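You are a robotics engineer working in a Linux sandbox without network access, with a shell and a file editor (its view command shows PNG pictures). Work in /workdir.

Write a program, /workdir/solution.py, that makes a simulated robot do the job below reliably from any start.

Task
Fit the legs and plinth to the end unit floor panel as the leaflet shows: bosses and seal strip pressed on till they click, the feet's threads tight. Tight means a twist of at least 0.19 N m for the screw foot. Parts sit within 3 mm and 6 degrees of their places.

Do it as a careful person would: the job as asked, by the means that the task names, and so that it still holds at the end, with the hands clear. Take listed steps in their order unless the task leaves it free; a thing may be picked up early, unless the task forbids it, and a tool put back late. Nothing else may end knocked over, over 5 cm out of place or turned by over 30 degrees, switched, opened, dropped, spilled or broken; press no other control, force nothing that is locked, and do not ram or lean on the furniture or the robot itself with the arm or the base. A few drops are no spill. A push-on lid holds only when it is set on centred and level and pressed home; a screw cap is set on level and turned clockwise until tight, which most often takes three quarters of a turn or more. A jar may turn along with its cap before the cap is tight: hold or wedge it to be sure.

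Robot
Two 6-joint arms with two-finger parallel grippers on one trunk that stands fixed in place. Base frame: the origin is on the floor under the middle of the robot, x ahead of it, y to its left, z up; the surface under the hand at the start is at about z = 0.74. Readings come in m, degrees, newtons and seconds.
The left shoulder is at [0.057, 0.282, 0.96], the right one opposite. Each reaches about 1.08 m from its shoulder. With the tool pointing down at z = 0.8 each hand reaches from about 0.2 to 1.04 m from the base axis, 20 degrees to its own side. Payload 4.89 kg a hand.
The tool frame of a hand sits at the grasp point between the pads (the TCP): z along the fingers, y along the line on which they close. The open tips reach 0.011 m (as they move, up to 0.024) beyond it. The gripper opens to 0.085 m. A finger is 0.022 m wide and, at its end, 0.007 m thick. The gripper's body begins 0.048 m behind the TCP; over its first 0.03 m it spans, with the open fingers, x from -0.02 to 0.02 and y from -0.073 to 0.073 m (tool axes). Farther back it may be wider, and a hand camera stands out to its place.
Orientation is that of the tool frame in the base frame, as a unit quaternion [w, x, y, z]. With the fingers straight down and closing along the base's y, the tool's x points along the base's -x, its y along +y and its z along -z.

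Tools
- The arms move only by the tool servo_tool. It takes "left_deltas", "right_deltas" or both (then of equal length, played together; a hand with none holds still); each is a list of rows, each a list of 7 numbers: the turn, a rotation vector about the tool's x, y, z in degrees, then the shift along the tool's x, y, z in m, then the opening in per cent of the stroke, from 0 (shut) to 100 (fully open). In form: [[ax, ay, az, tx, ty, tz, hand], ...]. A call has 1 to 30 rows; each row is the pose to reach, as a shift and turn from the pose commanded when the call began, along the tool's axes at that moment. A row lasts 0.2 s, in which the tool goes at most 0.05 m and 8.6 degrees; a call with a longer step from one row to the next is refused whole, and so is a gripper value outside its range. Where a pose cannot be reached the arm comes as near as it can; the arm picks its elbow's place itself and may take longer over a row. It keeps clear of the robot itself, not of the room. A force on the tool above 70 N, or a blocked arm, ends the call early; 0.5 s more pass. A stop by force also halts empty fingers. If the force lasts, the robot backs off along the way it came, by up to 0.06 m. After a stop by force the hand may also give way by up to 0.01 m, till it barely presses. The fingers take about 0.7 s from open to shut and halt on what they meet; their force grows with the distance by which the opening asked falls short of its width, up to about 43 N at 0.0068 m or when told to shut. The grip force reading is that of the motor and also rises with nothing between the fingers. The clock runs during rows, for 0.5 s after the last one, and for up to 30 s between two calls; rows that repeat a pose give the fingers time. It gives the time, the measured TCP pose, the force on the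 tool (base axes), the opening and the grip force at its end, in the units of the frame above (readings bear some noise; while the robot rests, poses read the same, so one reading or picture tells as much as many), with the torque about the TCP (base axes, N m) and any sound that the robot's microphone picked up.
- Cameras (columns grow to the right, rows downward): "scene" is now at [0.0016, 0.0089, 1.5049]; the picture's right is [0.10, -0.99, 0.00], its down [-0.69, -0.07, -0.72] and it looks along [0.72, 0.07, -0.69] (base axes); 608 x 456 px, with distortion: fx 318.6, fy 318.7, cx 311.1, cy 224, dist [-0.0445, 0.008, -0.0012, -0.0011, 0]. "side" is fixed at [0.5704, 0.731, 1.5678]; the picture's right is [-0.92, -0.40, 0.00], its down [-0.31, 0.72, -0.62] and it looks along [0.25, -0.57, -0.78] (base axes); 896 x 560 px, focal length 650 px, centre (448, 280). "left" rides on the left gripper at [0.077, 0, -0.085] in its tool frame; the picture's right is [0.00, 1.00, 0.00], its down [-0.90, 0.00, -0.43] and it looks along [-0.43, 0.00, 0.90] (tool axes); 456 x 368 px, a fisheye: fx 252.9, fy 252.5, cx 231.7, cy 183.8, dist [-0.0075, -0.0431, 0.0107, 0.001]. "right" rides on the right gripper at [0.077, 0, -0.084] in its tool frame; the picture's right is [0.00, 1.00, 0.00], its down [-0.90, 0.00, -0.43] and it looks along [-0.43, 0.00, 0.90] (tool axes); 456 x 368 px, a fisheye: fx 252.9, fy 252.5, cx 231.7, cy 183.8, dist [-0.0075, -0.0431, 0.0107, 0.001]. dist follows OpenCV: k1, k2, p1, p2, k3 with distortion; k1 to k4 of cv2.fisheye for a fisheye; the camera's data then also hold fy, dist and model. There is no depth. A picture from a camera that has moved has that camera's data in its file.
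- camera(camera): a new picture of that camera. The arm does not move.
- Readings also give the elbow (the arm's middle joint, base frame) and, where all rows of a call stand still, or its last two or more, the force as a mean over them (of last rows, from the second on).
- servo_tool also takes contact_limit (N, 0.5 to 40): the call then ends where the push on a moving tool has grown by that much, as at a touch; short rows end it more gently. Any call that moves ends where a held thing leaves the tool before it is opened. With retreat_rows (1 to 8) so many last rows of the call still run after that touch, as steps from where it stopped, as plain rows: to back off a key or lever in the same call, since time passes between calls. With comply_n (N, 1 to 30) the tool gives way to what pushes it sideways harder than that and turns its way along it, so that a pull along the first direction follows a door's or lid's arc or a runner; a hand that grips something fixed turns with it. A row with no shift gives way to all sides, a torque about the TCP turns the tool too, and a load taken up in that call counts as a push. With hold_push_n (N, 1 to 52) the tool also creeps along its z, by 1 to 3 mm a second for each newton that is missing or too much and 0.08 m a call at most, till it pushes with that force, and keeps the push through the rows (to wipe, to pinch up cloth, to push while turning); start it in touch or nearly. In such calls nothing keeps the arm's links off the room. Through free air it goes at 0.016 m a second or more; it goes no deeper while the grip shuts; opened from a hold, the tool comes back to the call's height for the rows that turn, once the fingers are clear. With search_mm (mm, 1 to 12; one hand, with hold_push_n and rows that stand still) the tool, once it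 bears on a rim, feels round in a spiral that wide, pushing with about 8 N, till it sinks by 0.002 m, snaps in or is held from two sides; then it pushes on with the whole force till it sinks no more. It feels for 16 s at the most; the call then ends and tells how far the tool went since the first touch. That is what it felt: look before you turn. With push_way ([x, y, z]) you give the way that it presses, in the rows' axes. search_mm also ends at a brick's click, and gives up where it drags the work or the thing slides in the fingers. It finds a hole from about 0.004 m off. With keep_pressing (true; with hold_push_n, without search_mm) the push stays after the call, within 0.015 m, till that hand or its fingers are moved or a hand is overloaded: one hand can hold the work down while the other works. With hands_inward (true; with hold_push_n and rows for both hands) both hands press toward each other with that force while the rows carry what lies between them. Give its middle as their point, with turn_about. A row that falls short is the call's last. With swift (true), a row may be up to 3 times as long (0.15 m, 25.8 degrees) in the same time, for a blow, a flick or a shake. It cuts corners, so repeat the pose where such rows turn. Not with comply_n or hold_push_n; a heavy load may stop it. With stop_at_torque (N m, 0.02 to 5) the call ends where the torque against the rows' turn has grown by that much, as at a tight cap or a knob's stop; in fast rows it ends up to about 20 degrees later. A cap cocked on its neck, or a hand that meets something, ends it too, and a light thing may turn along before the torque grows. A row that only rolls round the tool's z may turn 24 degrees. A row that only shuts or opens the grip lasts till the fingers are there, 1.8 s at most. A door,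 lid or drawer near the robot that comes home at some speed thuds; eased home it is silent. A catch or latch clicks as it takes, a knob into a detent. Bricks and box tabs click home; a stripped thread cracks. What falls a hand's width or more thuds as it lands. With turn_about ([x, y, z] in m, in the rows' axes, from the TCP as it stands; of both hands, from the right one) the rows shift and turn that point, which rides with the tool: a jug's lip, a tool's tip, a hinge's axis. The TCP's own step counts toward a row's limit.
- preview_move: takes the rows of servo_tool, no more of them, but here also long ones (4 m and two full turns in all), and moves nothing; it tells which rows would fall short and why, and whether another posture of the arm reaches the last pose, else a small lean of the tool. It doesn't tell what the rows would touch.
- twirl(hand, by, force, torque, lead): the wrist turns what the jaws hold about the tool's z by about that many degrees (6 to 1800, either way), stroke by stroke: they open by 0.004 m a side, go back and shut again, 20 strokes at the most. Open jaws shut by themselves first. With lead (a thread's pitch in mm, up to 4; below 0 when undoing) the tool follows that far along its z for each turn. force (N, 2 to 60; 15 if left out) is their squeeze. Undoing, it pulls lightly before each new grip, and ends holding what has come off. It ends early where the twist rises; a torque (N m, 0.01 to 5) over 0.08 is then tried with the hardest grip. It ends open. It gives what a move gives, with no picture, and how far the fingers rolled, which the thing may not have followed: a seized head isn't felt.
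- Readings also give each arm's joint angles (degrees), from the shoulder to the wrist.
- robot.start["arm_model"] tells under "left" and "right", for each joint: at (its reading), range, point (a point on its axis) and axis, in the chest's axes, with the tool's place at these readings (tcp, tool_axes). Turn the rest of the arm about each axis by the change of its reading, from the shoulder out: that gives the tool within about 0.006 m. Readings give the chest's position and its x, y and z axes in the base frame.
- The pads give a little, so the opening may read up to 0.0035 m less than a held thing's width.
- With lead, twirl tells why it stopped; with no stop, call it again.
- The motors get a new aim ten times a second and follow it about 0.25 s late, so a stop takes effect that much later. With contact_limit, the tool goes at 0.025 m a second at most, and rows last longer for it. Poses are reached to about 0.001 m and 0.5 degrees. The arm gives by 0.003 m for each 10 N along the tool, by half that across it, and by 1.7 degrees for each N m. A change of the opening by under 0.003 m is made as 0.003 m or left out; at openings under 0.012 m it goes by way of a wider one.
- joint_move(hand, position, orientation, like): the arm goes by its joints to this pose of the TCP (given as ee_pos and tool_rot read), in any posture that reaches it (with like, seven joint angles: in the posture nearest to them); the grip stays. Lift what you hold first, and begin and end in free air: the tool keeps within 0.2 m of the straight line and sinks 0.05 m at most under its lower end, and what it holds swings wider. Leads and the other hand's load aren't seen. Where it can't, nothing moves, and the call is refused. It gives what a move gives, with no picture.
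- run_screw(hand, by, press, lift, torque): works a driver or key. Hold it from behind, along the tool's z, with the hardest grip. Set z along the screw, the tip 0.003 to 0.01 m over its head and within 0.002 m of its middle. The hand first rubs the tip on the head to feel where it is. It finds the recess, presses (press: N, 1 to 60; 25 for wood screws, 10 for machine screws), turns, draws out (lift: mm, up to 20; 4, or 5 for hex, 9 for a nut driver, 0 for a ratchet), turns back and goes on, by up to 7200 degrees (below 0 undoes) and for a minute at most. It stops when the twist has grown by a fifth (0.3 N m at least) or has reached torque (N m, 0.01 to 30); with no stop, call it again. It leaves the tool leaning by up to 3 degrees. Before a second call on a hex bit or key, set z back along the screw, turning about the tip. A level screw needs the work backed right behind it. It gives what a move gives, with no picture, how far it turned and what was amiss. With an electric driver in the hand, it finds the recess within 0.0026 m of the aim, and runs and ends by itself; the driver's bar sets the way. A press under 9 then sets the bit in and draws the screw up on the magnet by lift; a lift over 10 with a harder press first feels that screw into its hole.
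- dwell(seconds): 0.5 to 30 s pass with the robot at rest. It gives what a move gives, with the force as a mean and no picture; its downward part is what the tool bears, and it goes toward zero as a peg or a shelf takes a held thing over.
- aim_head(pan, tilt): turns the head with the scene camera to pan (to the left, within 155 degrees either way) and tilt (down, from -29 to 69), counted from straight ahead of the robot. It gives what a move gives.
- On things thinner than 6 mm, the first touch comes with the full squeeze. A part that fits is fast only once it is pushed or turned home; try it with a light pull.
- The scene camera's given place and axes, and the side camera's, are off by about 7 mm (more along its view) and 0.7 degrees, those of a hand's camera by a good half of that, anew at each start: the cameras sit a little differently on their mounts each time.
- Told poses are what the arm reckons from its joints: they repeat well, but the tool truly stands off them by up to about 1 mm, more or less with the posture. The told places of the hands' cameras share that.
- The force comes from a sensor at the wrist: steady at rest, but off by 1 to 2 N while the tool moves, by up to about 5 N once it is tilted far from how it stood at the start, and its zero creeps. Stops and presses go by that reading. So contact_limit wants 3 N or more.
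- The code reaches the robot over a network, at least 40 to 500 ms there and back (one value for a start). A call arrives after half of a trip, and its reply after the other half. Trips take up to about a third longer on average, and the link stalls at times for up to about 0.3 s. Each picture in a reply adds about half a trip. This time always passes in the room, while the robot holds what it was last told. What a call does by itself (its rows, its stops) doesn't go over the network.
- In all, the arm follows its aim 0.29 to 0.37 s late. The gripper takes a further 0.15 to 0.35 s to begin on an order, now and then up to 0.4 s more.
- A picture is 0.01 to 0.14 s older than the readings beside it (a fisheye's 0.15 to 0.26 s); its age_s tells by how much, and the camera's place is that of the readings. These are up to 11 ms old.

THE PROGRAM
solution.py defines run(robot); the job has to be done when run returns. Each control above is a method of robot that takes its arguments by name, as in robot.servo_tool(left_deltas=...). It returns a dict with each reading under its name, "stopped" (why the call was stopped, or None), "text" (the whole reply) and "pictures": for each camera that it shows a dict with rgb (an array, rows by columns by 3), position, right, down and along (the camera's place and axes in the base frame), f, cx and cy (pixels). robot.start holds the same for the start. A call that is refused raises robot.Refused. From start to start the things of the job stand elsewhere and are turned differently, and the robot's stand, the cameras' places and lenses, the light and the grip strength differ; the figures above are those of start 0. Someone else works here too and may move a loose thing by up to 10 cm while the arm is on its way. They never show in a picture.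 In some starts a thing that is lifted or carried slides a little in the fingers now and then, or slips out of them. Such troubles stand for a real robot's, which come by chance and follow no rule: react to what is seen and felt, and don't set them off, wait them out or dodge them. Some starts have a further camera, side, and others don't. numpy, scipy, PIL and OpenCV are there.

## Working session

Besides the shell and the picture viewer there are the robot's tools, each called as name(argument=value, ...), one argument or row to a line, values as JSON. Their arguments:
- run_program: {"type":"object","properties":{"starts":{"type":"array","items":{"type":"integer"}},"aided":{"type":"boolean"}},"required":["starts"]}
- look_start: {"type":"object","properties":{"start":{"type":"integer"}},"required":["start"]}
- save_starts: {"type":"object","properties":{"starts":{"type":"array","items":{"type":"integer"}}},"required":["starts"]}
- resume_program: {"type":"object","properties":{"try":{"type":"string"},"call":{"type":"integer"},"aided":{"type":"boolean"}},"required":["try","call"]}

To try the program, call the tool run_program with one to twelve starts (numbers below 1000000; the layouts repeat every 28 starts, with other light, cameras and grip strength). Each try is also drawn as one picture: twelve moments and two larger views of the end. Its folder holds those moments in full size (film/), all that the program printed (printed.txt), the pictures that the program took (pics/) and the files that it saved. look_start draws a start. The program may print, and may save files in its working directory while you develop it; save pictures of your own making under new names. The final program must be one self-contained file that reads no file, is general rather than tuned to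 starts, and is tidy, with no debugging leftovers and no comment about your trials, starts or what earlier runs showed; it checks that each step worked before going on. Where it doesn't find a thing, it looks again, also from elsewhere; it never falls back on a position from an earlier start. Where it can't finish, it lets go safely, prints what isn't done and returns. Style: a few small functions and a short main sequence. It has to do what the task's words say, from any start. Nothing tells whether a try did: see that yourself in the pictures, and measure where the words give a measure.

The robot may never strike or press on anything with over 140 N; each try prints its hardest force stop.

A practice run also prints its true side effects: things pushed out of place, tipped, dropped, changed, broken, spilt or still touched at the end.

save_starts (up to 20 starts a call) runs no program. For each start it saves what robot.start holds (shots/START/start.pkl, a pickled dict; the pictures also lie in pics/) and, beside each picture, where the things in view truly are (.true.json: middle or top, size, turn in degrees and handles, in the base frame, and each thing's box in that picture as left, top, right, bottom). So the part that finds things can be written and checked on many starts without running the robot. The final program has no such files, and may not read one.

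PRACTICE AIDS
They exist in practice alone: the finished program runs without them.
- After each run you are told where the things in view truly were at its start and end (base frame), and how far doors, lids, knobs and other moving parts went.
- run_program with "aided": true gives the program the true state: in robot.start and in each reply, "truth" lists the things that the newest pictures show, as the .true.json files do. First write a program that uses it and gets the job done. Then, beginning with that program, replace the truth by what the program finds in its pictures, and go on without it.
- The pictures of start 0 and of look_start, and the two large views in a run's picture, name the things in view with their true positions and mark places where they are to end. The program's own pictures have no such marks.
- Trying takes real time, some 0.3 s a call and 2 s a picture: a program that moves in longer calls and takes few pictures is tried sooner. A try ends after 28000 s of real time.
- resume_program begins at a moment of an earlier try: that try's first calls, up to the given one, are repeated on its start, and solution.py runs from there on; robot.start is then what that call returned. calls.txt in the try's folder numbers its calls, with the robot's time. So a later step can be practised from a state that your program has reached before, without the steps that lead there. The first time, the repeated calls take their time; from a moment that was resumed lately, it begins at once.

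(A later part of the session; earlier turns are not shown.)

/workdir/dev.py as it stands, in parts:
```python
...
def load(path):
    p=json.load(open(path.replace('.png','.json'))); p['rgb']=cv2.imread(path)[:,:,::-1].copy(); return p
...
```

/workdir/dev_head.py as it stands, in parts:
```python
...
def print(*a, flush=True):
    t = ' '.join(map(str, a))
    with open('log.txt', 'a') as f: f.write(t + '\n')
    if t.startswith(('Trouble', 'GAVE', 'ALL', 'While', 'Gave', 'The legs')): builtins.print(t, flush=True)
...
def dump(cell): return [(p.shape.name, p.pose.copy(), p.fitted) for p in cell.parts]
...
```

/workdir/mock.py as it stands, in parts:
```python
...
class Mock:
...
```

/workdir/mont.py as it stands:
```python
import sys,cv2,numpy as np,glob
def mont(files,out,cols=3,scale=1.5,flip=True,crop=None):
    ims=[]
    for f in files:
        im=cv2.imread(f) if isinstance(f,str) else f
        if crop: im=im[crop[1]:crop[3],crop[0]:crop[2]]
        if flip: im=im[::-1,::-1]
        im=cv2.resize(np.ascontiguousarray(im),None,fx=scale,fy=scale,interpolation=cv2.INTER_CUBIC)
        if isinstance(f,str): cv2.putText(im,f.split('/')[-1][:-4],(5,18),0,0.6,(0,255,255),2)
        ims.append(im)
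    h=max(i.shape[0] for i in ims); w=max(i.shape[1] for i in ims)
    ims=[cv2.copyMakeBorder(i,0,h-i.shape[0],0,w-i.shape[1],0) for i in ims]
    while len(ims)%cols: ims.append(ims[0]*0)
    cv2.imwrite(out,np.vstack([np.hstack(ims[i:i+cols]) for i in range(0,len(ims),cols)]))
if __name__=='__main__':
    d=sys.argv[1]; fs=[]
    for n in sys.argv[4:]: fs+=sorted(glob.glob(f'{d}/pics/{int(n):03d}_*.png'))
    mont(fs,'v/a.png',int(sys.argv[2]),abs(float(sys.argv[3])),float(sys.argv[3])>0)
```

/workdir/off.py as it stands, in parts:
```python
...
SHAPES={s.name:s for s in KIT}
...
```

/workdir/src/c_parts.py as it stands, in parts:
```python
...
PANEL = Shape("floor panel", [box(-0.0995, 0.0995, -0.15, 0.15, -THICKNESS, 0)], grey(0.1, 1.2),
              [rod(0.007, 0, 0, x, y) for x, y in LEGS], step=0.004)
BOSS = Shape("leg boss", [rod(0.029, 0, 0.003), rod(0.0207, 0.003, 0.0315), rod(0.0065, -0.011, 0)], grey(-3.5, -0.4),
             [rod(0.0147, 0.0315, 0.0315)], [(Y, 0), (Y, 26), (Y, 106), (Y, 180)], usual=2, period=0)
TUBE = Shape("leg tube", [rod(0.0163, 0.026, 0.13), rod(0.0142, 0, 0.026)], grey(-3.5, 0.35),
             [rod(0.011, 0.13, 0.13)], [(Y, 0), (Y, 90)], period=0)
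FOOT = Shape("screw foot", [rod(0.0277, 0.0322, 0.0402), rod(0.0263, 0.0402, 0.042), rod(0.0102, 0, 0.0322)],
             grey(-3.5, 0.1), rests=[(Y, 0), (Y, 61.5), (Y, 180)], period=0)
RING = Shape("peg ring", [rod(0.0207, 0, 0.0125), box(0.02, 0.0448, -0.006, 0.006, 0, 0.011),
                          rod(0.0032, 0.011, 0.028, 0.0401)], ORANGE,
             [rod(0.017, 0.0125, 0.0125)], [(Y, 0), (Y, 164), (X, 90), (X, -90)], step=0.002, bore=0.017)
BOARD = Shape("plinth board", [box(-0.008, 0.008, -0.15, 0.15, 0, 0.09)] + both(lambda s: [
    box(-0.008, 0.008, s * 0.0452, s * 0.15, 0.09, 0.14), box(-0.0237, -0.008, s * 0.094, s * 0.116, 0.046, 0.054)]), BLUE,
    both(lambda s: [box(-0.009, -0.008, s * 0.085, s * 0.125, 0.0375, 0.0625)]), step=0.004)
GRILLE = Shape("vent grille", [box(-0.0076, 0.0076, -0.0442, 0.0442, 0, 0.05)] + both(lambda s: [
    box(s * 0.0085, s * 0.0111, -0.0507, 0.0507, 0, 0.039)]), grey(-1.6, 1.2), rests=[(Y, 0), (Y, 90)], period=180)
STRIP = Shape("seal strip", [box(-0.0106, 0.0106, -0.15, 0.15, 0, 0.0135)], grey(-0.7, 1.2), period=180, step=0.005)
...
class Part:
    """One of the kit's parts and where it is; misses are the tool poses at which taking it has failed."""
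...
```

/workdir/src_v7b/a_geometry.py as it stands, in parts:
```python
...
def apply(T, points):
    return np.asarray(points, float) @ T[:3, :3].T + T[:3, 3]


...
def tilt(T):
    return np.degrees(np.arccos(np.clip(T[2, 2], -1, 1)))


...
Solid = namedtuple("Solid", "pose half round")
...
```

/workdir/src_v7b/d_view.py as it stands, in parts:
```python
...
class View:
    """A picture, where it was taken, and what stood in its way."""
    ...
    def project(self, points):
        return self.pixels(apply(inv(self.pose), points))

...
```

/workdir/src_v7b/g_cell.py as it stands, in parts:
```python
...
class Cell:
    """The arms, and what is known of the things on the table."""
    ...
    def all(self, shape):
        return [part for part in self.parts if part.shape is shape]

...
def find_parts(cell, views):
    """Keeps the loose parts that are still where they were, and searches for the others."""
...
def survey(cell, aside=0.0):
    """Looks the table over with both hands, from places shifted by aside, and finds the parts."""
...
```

run_program(
  starts=[0,1,2,7,8,15],
  aided=true,
)

```text
start 0: the program ran to its end; ended at 375 s after 168 calls; force stops 0; side effects: none; picture: runs/031_start0/film.png
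truly, at the start (base frame, m): end unit floor panel middle [0.788, 0.131, 0.749], turned 89.0 degrees; leg tube middle [0.779, 0.47, 0.805], turned -12.0 degrees; leg tube middle [0.629, 0.367, 0.805], turned -127.0 degrees; leg tube middle [0.766, 0.417, 0.805], turned -90.0 degrees; leg tube middle [0.705, 0.475, 0.805], turned -56.0 degrees; plinth peg ring middle [0.66, -0.274, 0.755], turned 166.0 degrees; plinth peg ring middle [0.737, -0.202, 0.755], turned 5.0 degrees; notched plinth board middle [0.975, 0.0, 0.816], turned -90.0 degrees; plinth vent grille middle [0.948, 0.219, 0.765], turned -105.0 degrees; leg boss middle [0.854, 0.417, 0.768], turned -90.0 degrees; screw foot middle [0.791, -0.104, 0.761], turned 90.0 degrees; leg boss middle [0.854, 0.333, 0.768], turned -90.0 degrees; screw foot middle [0.658, -0.126, 0.761], turned 43.0 degrees; leg boss middle [0.936, 0.417, 0.768], turned -90.0 degrees; screw foot middle [0.908, -0.103, 0.761], turned -11.0 degrees; leg boss middle [0.936, 0.333, 0.768], turned -90.0 degrees
truly, at the end (base frame, m): end unit floor panel middle [0.788, 0.131, 0.749], turned 89.0 degrees; leg tube middle [0.779, 0.47, 0.805], turned -12.0 degrees; leg tube middle [0.667, 0.32, 0.823], turned -136.0 degrees; leg tube middle [0.766, 0.417, 0.805], turned -90.0 degrees; leg tube middle [0.705, 0.475, 0.805], turned -56.0 degrees; plinth peg ring middle [0.694, -0.186, 0.755], turned 161.0 degrees; plinth peg ring middle [0.773, -0.06, 0.755], turned 53.0 degrees; notched plinth board middle [0.975, 0.0, 0.816], turned -90.0 degrees; plinth vent grille middle [0.936, 0.206, 0.751], turned -97.0 degrees; leg boss middle [0.854, 0.417, 0.768], turned -90.0 degrees; screw foot middle [0.862, -0.095, 0.768], turned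 -146.0 degrees; leg boss middle [0.854, 0.333, 0.768], turned -90.0 degrees; screw foot middle [0.719, -0.006, 0.779], turned -87.0 degrees; leg boss middle [0.909, 0.352, 0.779], turned -85.0 degrees; screw foot middle [0.908, -0.103, 0.761], turned -11.0 degrees; leg boss middle [0.882, 0.218, 0.779], turned -83.0 degrees

start 1: the program ran to its end; ended at 333 s after 168 calls; force stops 0; side effects: unit boss on the floor; picture: runs/031_start1/film.png
truly, at the start (base frame, m): end unit floor panel middle [0.785, 0.031, 0.749], turned -88.0 degrees; leg tube middle [0.63, 0.33, 0.805], turned 24.0 degrees; leg tube middle [0.625, 0.194, 0.805], turned -53.0 degrees; leg tube middle [0.7, 0.37, 0.805], turned -117.0 degrees; leg tube middle [0.766, 0.233, 0.805], turned -90.0 degrees; plinth peg ring middle [0.737, -0.217, 0.755], turned 111.0 degrees; plinth peg ring middle [0.877, -0.196, 0.755], turned -86.0 degrees; notched plinth board middle [0.975, -0.1, 0.816], turned -90.0 degrees; plinth vent grille middle [0.953, 0.125, 0.765], turned -45.0 degrees; leg boss middle [0.854, 0.317, 0.768], turned -90.0 degrees; screw foot middle [0.798, -0.429, 0.761], turned -165.0 degrees; leg boss middle [0.854, 0.233, 0.768], turned -90.0 degrees; screw foot middle [0.768, -0.331, 0.761], turned -170.0 degrees; leg boss middle [0.992, 0.324, 0.762], turned -83.0 degrees; screw foot middle [0.684, -0.319, 0.761], turned -96.0 degrees; leg boss middle [0.936, 0.233, 0.768], turned -90.0 degrees
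truly, at the end (base frame, m): end unit floor panel middle [0.785, 0.031, 0.749], turned -88.0 degrees; leg tube middle [0.63, 0.33, 0.805], turned 24.0 degrees; leg tube middle [0.625, 0.194, 0.805], turned -53.0 degrees; leg tube middle [0.7, 0.37, 0.805], turned -117.0 degrees; leg tube middle [0.807, 0.096, 0.823], turned -83.0 degrees; plinth peg ring middle [0.867, -0.182, 0.755], turned -48.0 degrees; plinth peg ring middle [0.847, -0.097, 0.773], turned -90.0 degrees; notched plinth board middle [0.975, -0.1, 0.816], turned -90.0 degrees; plinth vent grille middle [0.932, 0.13, 0.751], turned -88.0 degrees; leg boss middle [0.911, 0.419, 0.022], turned 142.0 degrees; screw foot middle [0.84, -0.336, 0.779], turned -157.0 degrees; leg boss middle [0.852, 0.208, 0.779], turned -92.0 degrees; screw foot middle [0.739, -0.325, 0.759], turned -91.0 degrees; leg boss middle [0.992, 0.324, 0.762], turned -83.0 degrees; screw foot middle [0.745, -0.285, 0.761], turned 81.0 degrees; leg boss middle [0.936, 0.233, 0.768], turned -90.0 degrees

start 2: the program ran to its end; ended at 466 s after 196 calls; force stops 0; side effects: none; picture: runs/031_start2/film.png
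truly, at the start (base frame, m): end unit floor panel middle [0.8, -0.05, 0.749], turned -90.0 degrees; leg tube middle [0.756, 0.322, 0.805], turned 170.0 degrees; leg tube middle [0.887, 0.33, 0.805], turned -22.0 degrees; leg tube middle [0.631, 0.221, 0.805], turned 46.0 degrees; leg tube middle [0.745, 0.13, 0.805], turned -175.0 degrees; plinth peg ring middle [0.655, -0.253, 0.755], turned 61.0 degrees; plinth peg ring middle [0.719, -0.435, 0.755], turned 92.0 degrees; notched plinth board middle [0.975, -0.15, 0.816], turned -90.0 degrees; plinth vent grille middle [0.969, 0.069, 0.765], turned -110.0 degrees; leg boss middle [0.854, 0.267, 0.768], turned -90.0 degrees; screw foot middle [0.965, -0.407, 0.761], turned 86.0 degrees; leg boss middle [0.854, 0.183, 0.768], turned -90.0 degrees; screw foot middle [0.814, -0.454, 0.761], turned -128.0 degrees; leg boss middle [0.936, 0.267, 0.768], turned -90.0 degrees; screw foot middle [0.906, -0.313, 0.761], turned -90.0 degrees; leg boss middle [0.936, 0.183, 0.768], turned -90.0 degrees
truly, at the end (base frame, m): end unit floor panel middle [0.8, -0.05, 0.749], turned -90.0 degrees; leg tube middle [0.756, 0.322, 0.805], turned 170.0 degrees; leg tube middle [0.887, 0.284, 0.823], turned -31.0 degrees; leg tube middle [0.631, 0.221, 0.805], turned 46.0 degrees; leg tube middle [0.745, 0.13, 0.805], turned -175.0 degrees; plinth peg ring middle [0.665, -0.225, 0.756], turned -15.0 degrees; plinth peg ring middle [0.731, -0.423, 0.748], turned -137.0 degrees; notched plinth board middle [0.975, -0.15, 0.816], turned -90.0 degrees; plinth vent grille middle [0.8, -0.204, 0.769], turned 39.0 degrees; leg boss middle [0.934, -0.053, 0.766], turned -93.0 degrees; screw foot middle [0.965, -0.407, 0.761], turned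 86.0 degrees; leg boss middle [0.851, 0.082, 0.779], turned -89.0 degrees; screw foot middle [0.814, -0.454, 0.761], turned -128.0 degrees; leg boss middle [0.936, 0.267, 0.768], turned -90.0 degrees; screw foot middle [0.906, -0.313, 0.761], turned -90.0 degrees; leg boss middle [0.936, 0.183, 0.768], turned -90.0 degrees
Trouble the screw foot is not where it was
Trouble the screw foot is not where it was

start 7: the program ran to its end; ended at 381 s after 159 calls; force stops 0; side effects: none; picture: runs/031_start7/film.png
truly, at the start (base frame, m): end unit floor panel middle [0.805, 0.168, 0.749], turned 89.0 degrees; leg tube middle [0.75, 0.532, 0.805], turned -128.0 degrees; leg tube middle [0.628, 0.391, 0.805], turned -78.0 degrees; leg tube middle [0.645, 0.525, 0.805], turned -78.0 degrees; leg tube middle [0.655, 0.234, 0.805], turned 147.0 degrees; plinth peg ring middle [0.825, -0.295, 0.755], turned -57.0 degrees; plinth peg ring middle [0.732, -0.163, 0.755], turned -91.0 degrees; notched plinth board middle [0.975, 0.05, 0.816], turned -90.0 degrees; plinth vent grille middle [0.976, 0.277, 0.765], turned -81.0 degrees; leg boss middle [0.854, 0.467, 0.768], turned -90.0 degrees; screw foot middle [0.824, -0.113, 0.761], turned -90.0 degrees; leg boss middle [0.854, 0.383, 0.768], turned -90.0 degrees; screw foot middle [0.703, -0.082, 0.761], turned 157.0 degrees; leg boss middle [0.936, 0.467, 0.768], turned -90.0 degrees; screw foot middle [0.72, -0.24, 0.761], turned 52.0 degrees; leg boss middle [0.936, 0.383, 0.768], turned -90.0 degrees
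truly, at the end (base frame, m): end unit floor panel middle [0.805, 0.168, 0.749], turned 89.0 degrees; leg tube middle [0.75, 0.532, 0.805], turned -128.0 degrees; leg tube middle [0.628, 0.391, 0.805], turned -78.0 degrees; leg tube middle [0.645, 0.525, 0.805], turned -78.0 degrees; leg tube middle [0.713, 0.169, 0.823], turned 136.0 degrees; plinth peg ring middle [0.817, -0.298, 0.755], turned -100.0 degrees; plinth peg ring middle [0.732, -0.163, 0.755], turned -91.0 degrees; notched plinth board middle [0.975, 0.05, 0.816], turned -90.0 degrees; plinth vent grille middle [0.969, 0.285, 0.765], turned -83.0 degrees; leg boss middle [0.854, 0.467, 0.768], turned -90.0 degrees; screw foot middle [0.824, -0.113, 0.761], turned -89.0 degrees; leg boss middle [0.828, 0.337, 0.772], turned -66.0 degrees; screw foot middle [0.769, -0.078, 0.759], turned -69.0 degrees; leg boss middle [0.935, 0.455, 0.779], turned -86.0 degrees; screw foot middle [0.752, -0.294, 0.761], turned -6.0 degrees; leg boss middle [0.936, 0.383, 0.768], turned -90.0 degrees

start 8: the program ran to its end; ended at 319 s after 155 calls; force stops 0; side effects: none; picture: runs/031_start8/film.png
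truly, at the start (base frame, m): end unit floor panel middle [0.809, 0.169, 0.749], turned -93.0 degrees; leg tube middle [0.632, 0.377, 0.805], turned -52.0 degrees; leg tube middle [0.62, 0.478, 0.805], turned -90.0 degrees; leg tube middle [0.995, 0.477, 0.805], turned 81.0 degrees; leg tube middle [0.872, 0.53, 0.805], turned 112.0 degrees; plinth peg ring middle [0.672, -0.045, 0.755], turned -89.0 degrees; plinth peg ring middle [0.634, -0.133, 0.755], turned -176.0 degrees; notched plinth board middle [0.975, 0.05, 0.816], turned -90.0 degrees; plinth vent grille middle [0.966, 0.271, 0.765], turned -90.0 degrees; leg boss middle [0.854, 0.467, 0.768], turned -90.0 degrees; screw foot middle [0.806, -0.052, 0.761], turned -54.0 degrees; leg boss middle [0.854, 0.383, 0.768], turned -90.0 degrees; screw foot middle [0.727, -0.18, 0.761], turned 131.0 degrees; leg boss middle [0.773, 0.376, 0.768], turned -102.0 degrees; screw foot middle [0.906, -0.113, 0.761], turned -90.0 degrees; leg boss middle [0.936, 0.383, 0.768], turned -90.0 degrees
truly, at the end (base frame, m): end unit floor panel middle [0.809, 0.169, 0.749], turned -93.0 degrees; leg tube middle [0.741, 0.167, 0.775], turned -110.0 degrees; leg tube middle [0.62, 0.478, 0.805], turned -90.0 degrees; leg tube middle [0.995, 0.477, 0.805], turned 81.0 degrees; leg tube middle [0.872, 0.53, 0.805], turned 112.0 degrees; plinth peg ring middle [0.677, -0.087, 0.755], turned -110.0 degrees; plinth peg ring middle [0.633, -0.133, 0.755], turned -175.0 degrees; notched plinth board middle [0.975, 0.05, 0.816], turned -90.0 degrees; plinth vent grille middle [0.965, 0.263, 0.751], turned -148.0 degrees; leg boss middle [0.854, 0.467, 0.768], turned -90.0 degrees; screw foot middle [0.866, -0.042, 0.759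], turned -76.0 degrees; leg boss middle [0.936, 0.084, 0.766], turned -57.0 degrees; screw foot middle [0.819, 0.038, 0.779], turned 142.0 degrees; leg boss middle [0.798, 0.332, 0.768], turned -115.0 degrees; screw foot middle [0.906, -0.113, 0.761], turned -90.0 degrees; leg boss middle [0.936, 0.383, 0.768], turned -90.0 degrees
Trouble the left arm met something on its way in
Trouble the screw foot is not where it was

start 15: the program ran to its end; ended at 324 s after 160 calls; force stops 0; side effects: none; picture: runs/031_start15/film.png
truly, at the start (base frame, m): end unit floor panel middle [0.807, -0.022, 0.749], turned -95.0 degrees; leg tube middle [0.621, 0.268, 0.805], turned -64.0 degrees; leg tube middle [0.684, 0.183, 0.805], turned -90.0 degrees; leg tube middle [0.619, 0.186, 0.805], turned -169.0 degrees; leg tube middle [0.766, 0.183, 0.805], turned -90.0 degrees; plinth peg ring middle [0.692, -0.27, 0.755], turned 120.0 degrees; plinth peg ring middle [0.733, -0.353, 0.755], turned -85.0 degrees; notched plinth board middle [0.975, -0.15, 0.816], turned -90.0 degrees; plinth vent grille middle [0.97, 0.079, 0.765], turned -87.0 degrees; leg boss middle [0.759, 0.32, 0.762], turned -107.0 degrees; screw foot middle [0.834, -0.483, 0.761], turned 161.0 degrees; leg boss middle [0.854, 0.183, 0.768], turned -90.0 degrees; screw foot middle [0.824, -0.397, 0.761], turned -90.0 degrees; leg boss middle [0.951, 0.32, 0.762], turned 15.0 degrees; screw foot middle [0.683, -0.445, 0.761], turned 164.0 degrees; leg boss middle [0.936, 0.183, 0.768], turned -90.0 degrees
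truly, at the end (base frame, m): end unit floor panel middle [0.807, -0.022, 0.749], turned -95.0 degrees; leg tube middle [0.621, 0.268, 0.805], turned -64.0 degrees; leg tube middle [0.684, 0.183, 0.805], turned -90.0 degrees; leg tube middle [0.619, 0.186, 0.805], turned -169.0 degrees; leg tube middle [0.818, 0.091, 0.823], turned -87.0 degrees; plinth peg ring middle [0.734, -0.234, 0.756], turned -173.0 degrees; plinth peg ring middle [0.782, -0.125, 0.773], turned -107.0 degrees; notched plinth board middle [0.975, -0.15, 0.816], turned -90.0 degrees; plinth vent grille middle [0.976, 0.078, 0.751], turned -93.0 degrees; leg boss middle [0.796, 0.246, 0.78], turned -126.0 degrees; screw foot middle [0.834, -0.483, 0.761], turned 161.0 degrees; leg boss middle [0.856, 0.14, 0.773], turned -124.0 degrees; screw foot middle [0.824, -0.397, 0.761], turned -90.0 degrees; leg boss middle [0.951, 0.32, 0.762], turned 15.0 degrees; screw foot middle [0.691, -0.384, 0.761], turned 44.0 degrees; leg boss middle [0.936, 0.183, 0.768], turned -90.0 degrees
Trouble the screw foot is not where it was
```

```bash
cd /workdir && export OMP_NUM_THREADS=1 && cat > t_drop.py <<'E'
from off import *
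import time
def loads(r):
    d=pickle.load(open(r+'/survey.pkl','rb'))
    views=[View(l,m,[Solid(*b) for b in bl]) for l,m,bl in d['views']]
    from mock import Mock
    cell=Cell(Mock(0)); cell.furniture=[Solid(*s) for s in d['furniture']]
    for n,T,f in d['parts']: p=Part(SHAPES[n],T); p.fitted=f; cell.parts.append(p)
    return cell,views,list(d['truth'].values())
TN={PANEL: 'floor panel', BOSS: 'boss', TUBE: 'tube', FOOT: 'foot', RING: 'ring', BOARD: 'board', GRILLE: 'grille', STRIP: 'strip'}
def centre(p): return apply(p.pose,(p.shape.points.min(0)+p.shape.points.max(0))/2)
if __name__=='__main__':
  for n in sys.argv[1:]:
    cell,views,truth=loads(glob.glob('runs/*_start%s/survey.pkl'%n)[-1][:-11]); old=list(cell.parts); t0=time.time()
    find_parts(cell,views); print('==',n,'%.0f s'%(time.time()-t0)); used=[]
    for p in cell.parts:
        ts=[t for t in truth if TN[p.shape] in t['name']]; c=centre(p)
        t=min(ts,key=lambda t:np.linalg.norm(t['centre']-c)) if ts else None
        if t and np.linalg.norm(t['centre']-c)<.02: used.append(t)
        if p not in old or p.shape is STRIP: print('  ',p.shape.name,'%.2f'%getattr(p,'score',0),c.round(3),'tilt %d'%tilt(p.pose),'' if not t else 'err %s true tilt %d'%((1000*(t['centre']-c)).round(0),t['tilt']))
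    for t in truth:
        if not any(t is u for u in used) and any(v in t['name'] for v in TN.values()): print('   MISSED',t['name'],t['centre'],t['tilt'])
    if not cell.all(STRIP): print('   MISSED strip')
    pickle.dump([(p.shape.name,p.pose) for p in cell.parts],open('drop_%s.pkl'%n,'wb'))
E
timeout 570 python3 -u t_drop.py 0 1 2 7 8 15
```

```text
== 0 236 s
   peg ring 0.81 [ 0.694 -0.186  0.754] tilt 0 err [0. 0. 1.] true tilt 0
   peg ring 0.81 [ 0.773 -0.06   0.755] tilt 0 err [ 0. -0.  0.] true tilt 0
   leg tube 0.58 [0.667 0.32  0.805] tilt 0 err [ 0. -0. 18.] true tilt 0
   seal strip 0.81 [0.659 0.095 0.746] tilt 0 
   vent grille 0.55 [0.921 0.207 0.766] tilt 0 err [ 15.  -1. -15.] true tilt 90
   screw foot 0.77 [ 0.719 -0.006  0.779] tilt 179 err [-0.  0.  0.] true tilt 180
   MISSED plinth vent grille [0.936, 0.206, 0.751] 90
   MISSED screw foot [0.862, -0.095, 0.768] 90
   MISSED leg boss [0.909, 0.352, 0.779] 0
   MISSED leg boss [0.882, 0.218, 0.779] 0
== 1 300 s
   peg ring 0.77 [ 0.867 -0.182  0.755] tilt 0 err [-0.  0.  0.] true tilt 0
   leg boss 0.49 [0.849 0.21  0.762] tilt 26 err [ 3. -2. 17.] true tilt 0
   seal strip 0.67 [0.639 0.005 0.747] tilt 0 
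   vent grille 0.53 [0.92  0.13  0.765] tilt 0 err [ 12.   0. -14.] true tilt 90
   leg tube 0.80 [0.808 0.096 0.824] tilt 0 err [-1. -0. -1.] true tilt 0
   screw foot 0.73 [ 0.842 -0.336  0.779] tilt 179 err [-2. -0. -0.] true tilt 180
   screw foot 0.69 [ 0.746 -0.285  0.761] tilt 179 err [-1.  0. -0.] true tilt 180
   screw foot 0.69 [ 0.741 -0.325  0.759] tilt 61 err [-2.  0.  0.] true tilt 57
   MISSED plinth peg ring [0.847, -0.097, 0.773] 0
   MISSED leg boss [0.911, 0.42, 0.022] 25
```

```bash
cd /workdir && export OMP_NUM_THREADS=1 && ps aux | grep python | head -3; cat > t_drop2.py <<'E'
from t_drop import *
rows=[]
for n in sys.argv[1:]:
    cell,views,truth=loads(glob.glob('runs/*_start%s/survey.pkl'%n)[-1][:-11])
    print(n,[(t['name'][-6:],t['tilt']) for t in truth if t['tilt']>3])
    rows.append(np.hstack([(255*(views[i].lens['rgb'][:,:,::-1]/255.)**.8).astype(np.uint8) for i in (0,1,6,7)]))
cv2.imwrite('v/a.png',np.vstack(rows)[:,:])
E
python3 t_drop2.py 0 1 2; cp v/a.png v/b.png; python3 t_drop2.py 7 8 15
```

```text
agent     9150  0.0  0.0   4320  2648 ?        S    01:27   0:00 grep python
0 [('grille', 90), ('w foot', 90), ('w foot', 180)]
1 [('grille', 90), ('g boss', 25), ('w foot', 180), ('w foot', 57), ('g boss', 26), ('w foot', 180)]
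2 [('g ring', 90), ('g ring', 164), ('grille', 89), ('g boss', 106)]
7 [('g boss', 67), ('w foot', 57), ('w foot', 180)]
8 [('g tube', 90), ('grille', 90), ('w foot', 57), ('g boss', 106)]
15 [('g ring', 90), ('grille', 90), ('g boss', 26), ('g boss', 64), ('g boss', 27), ('w foot', 180)]
```

View /workdir/v/b.png

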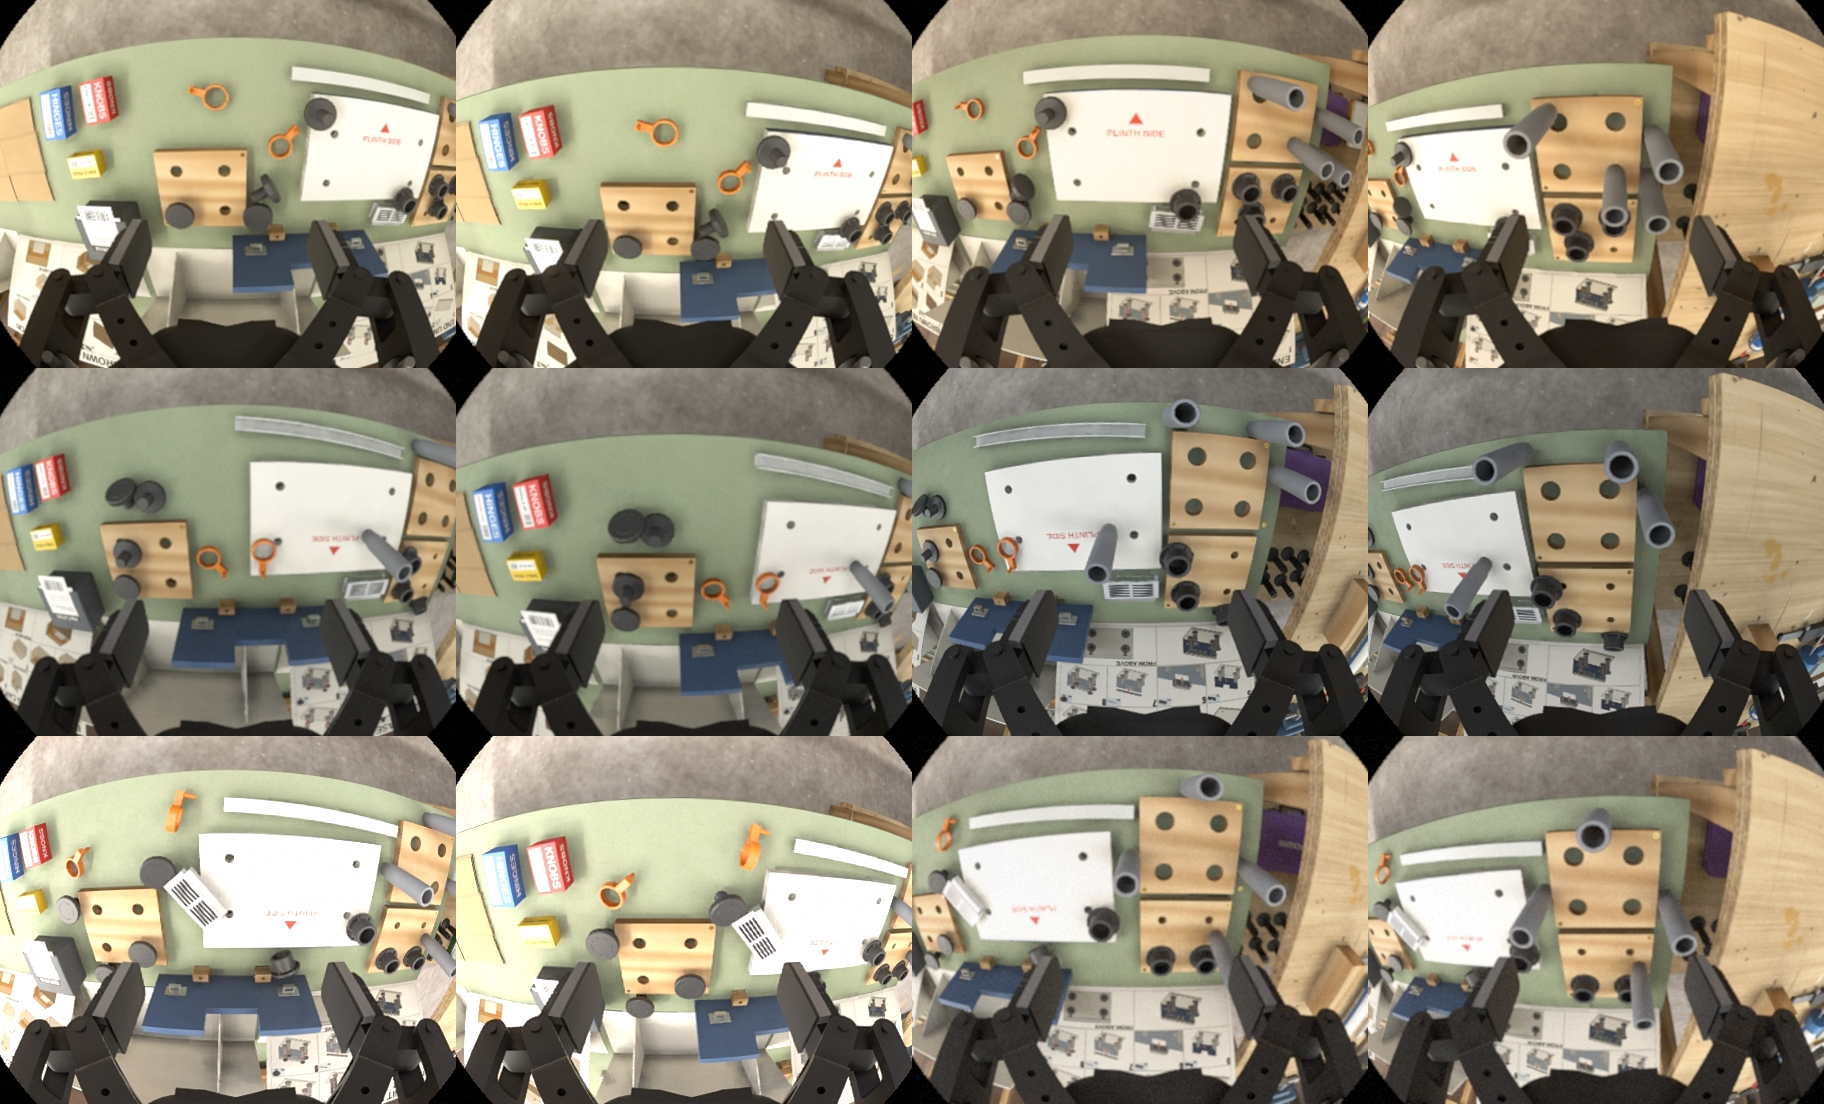

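View /workdir/v/a.png

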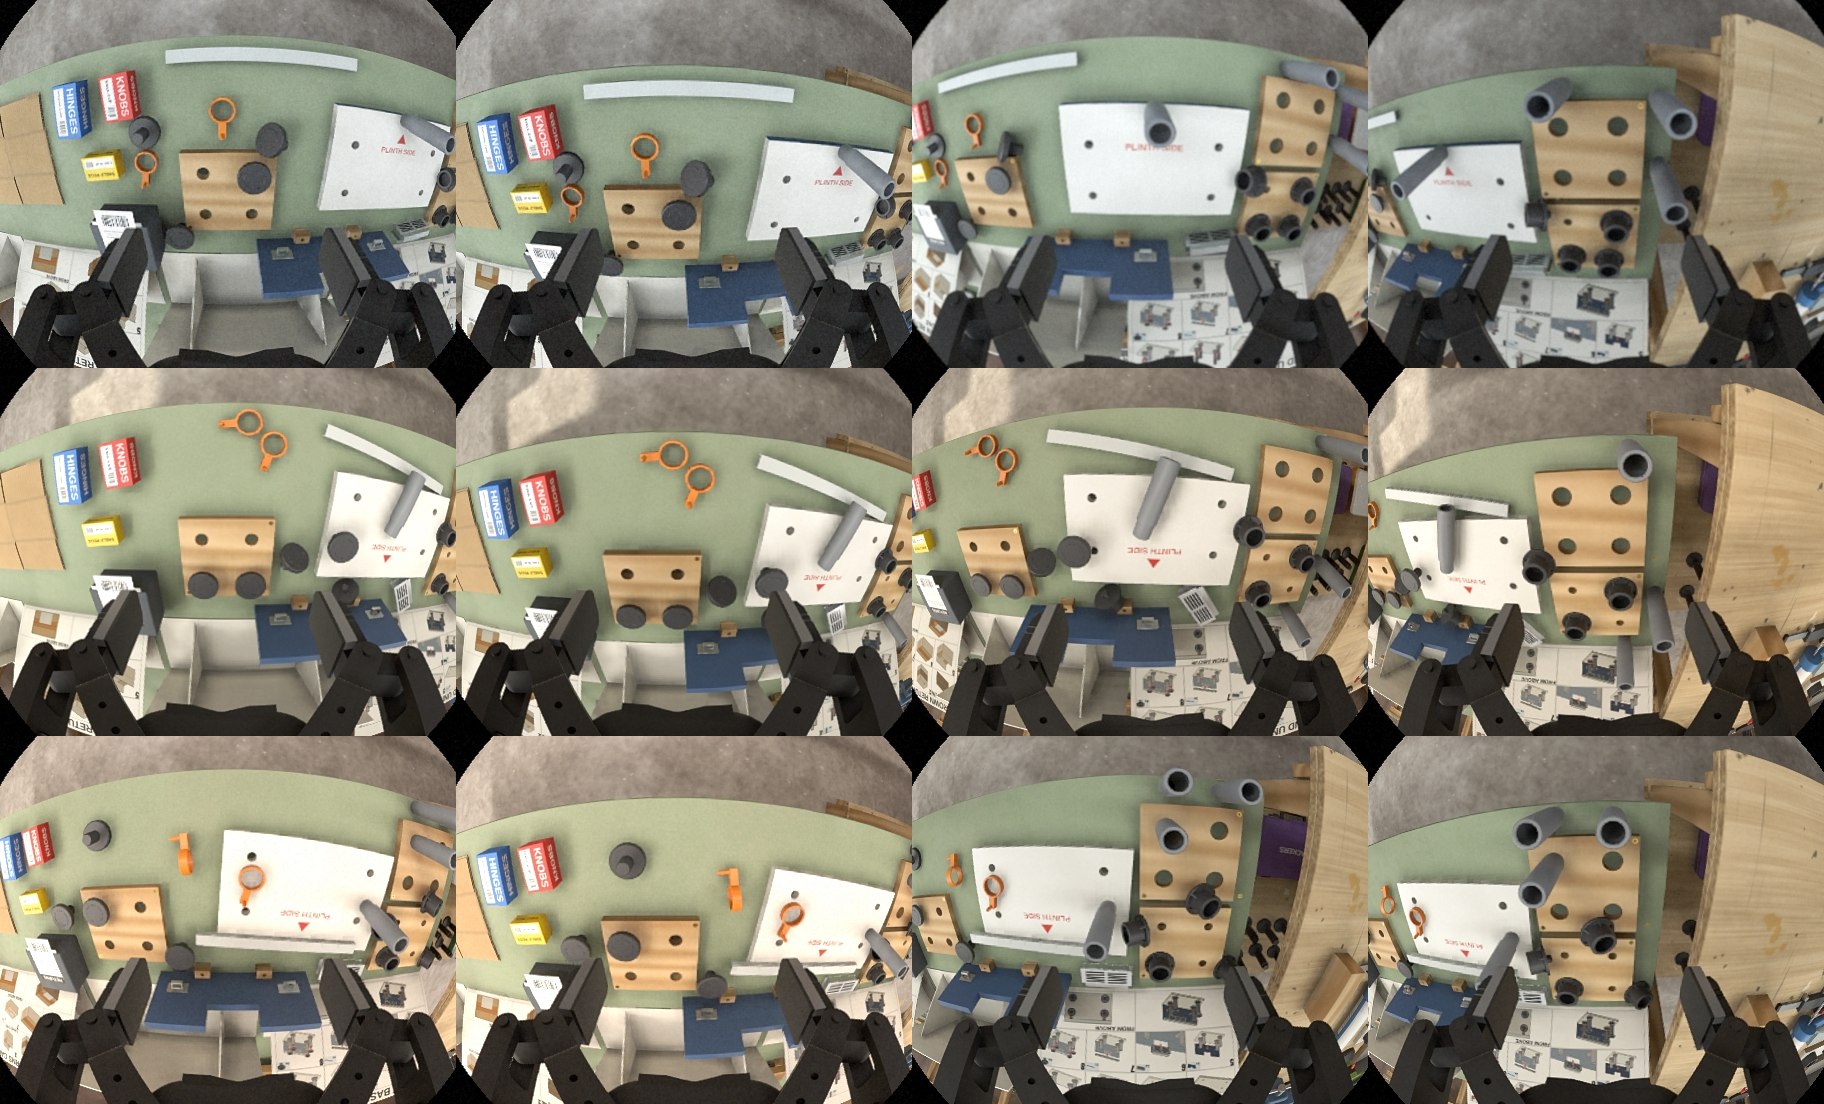

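```bash
cd /workdir && export OMP_NUM_THREADS=1 && cat > t_drop3.py <<'E'
from t_drop import *
ims=[]
for n,vi,c in (('1',6,(.639,.005,.747)),('1',10,(.639,.005,.747)),('15',9,(.88,-.05,.765)),('15',6,(.88,-.05,.765)),('1',6,(.932,.13,.75)),('1',8,(.932,.13,.75)),('1',9,(.932,.13,.75)),('2',0,(.8,-.204,.769))):
    cell,views,truth=loads(glob.glob('runs/*_start%s/survey.pkl'%n)[-1][:-11]); v=views[vi]
    u=v.project(np.array([c]))[0].astype(int); im=cv2.copyMakeBorder(v.lens['rgb'][:,:,::-1].copy(),120,120,120,120,0)[u[1]+60:u[1]+180,u[0]+10:u[0]+230]
    ims.append(cv2.resize(im,None,fx=2.2,fy=2.2,interpolation=cv2.INTER_CUBIC))
cv2.imwrite('v/a.png',np.vstack([np.hstack(ims[:4]),np.hstack(ims[4:])]))
E
python3 t_drop3.py
```

```text
(no output)
```

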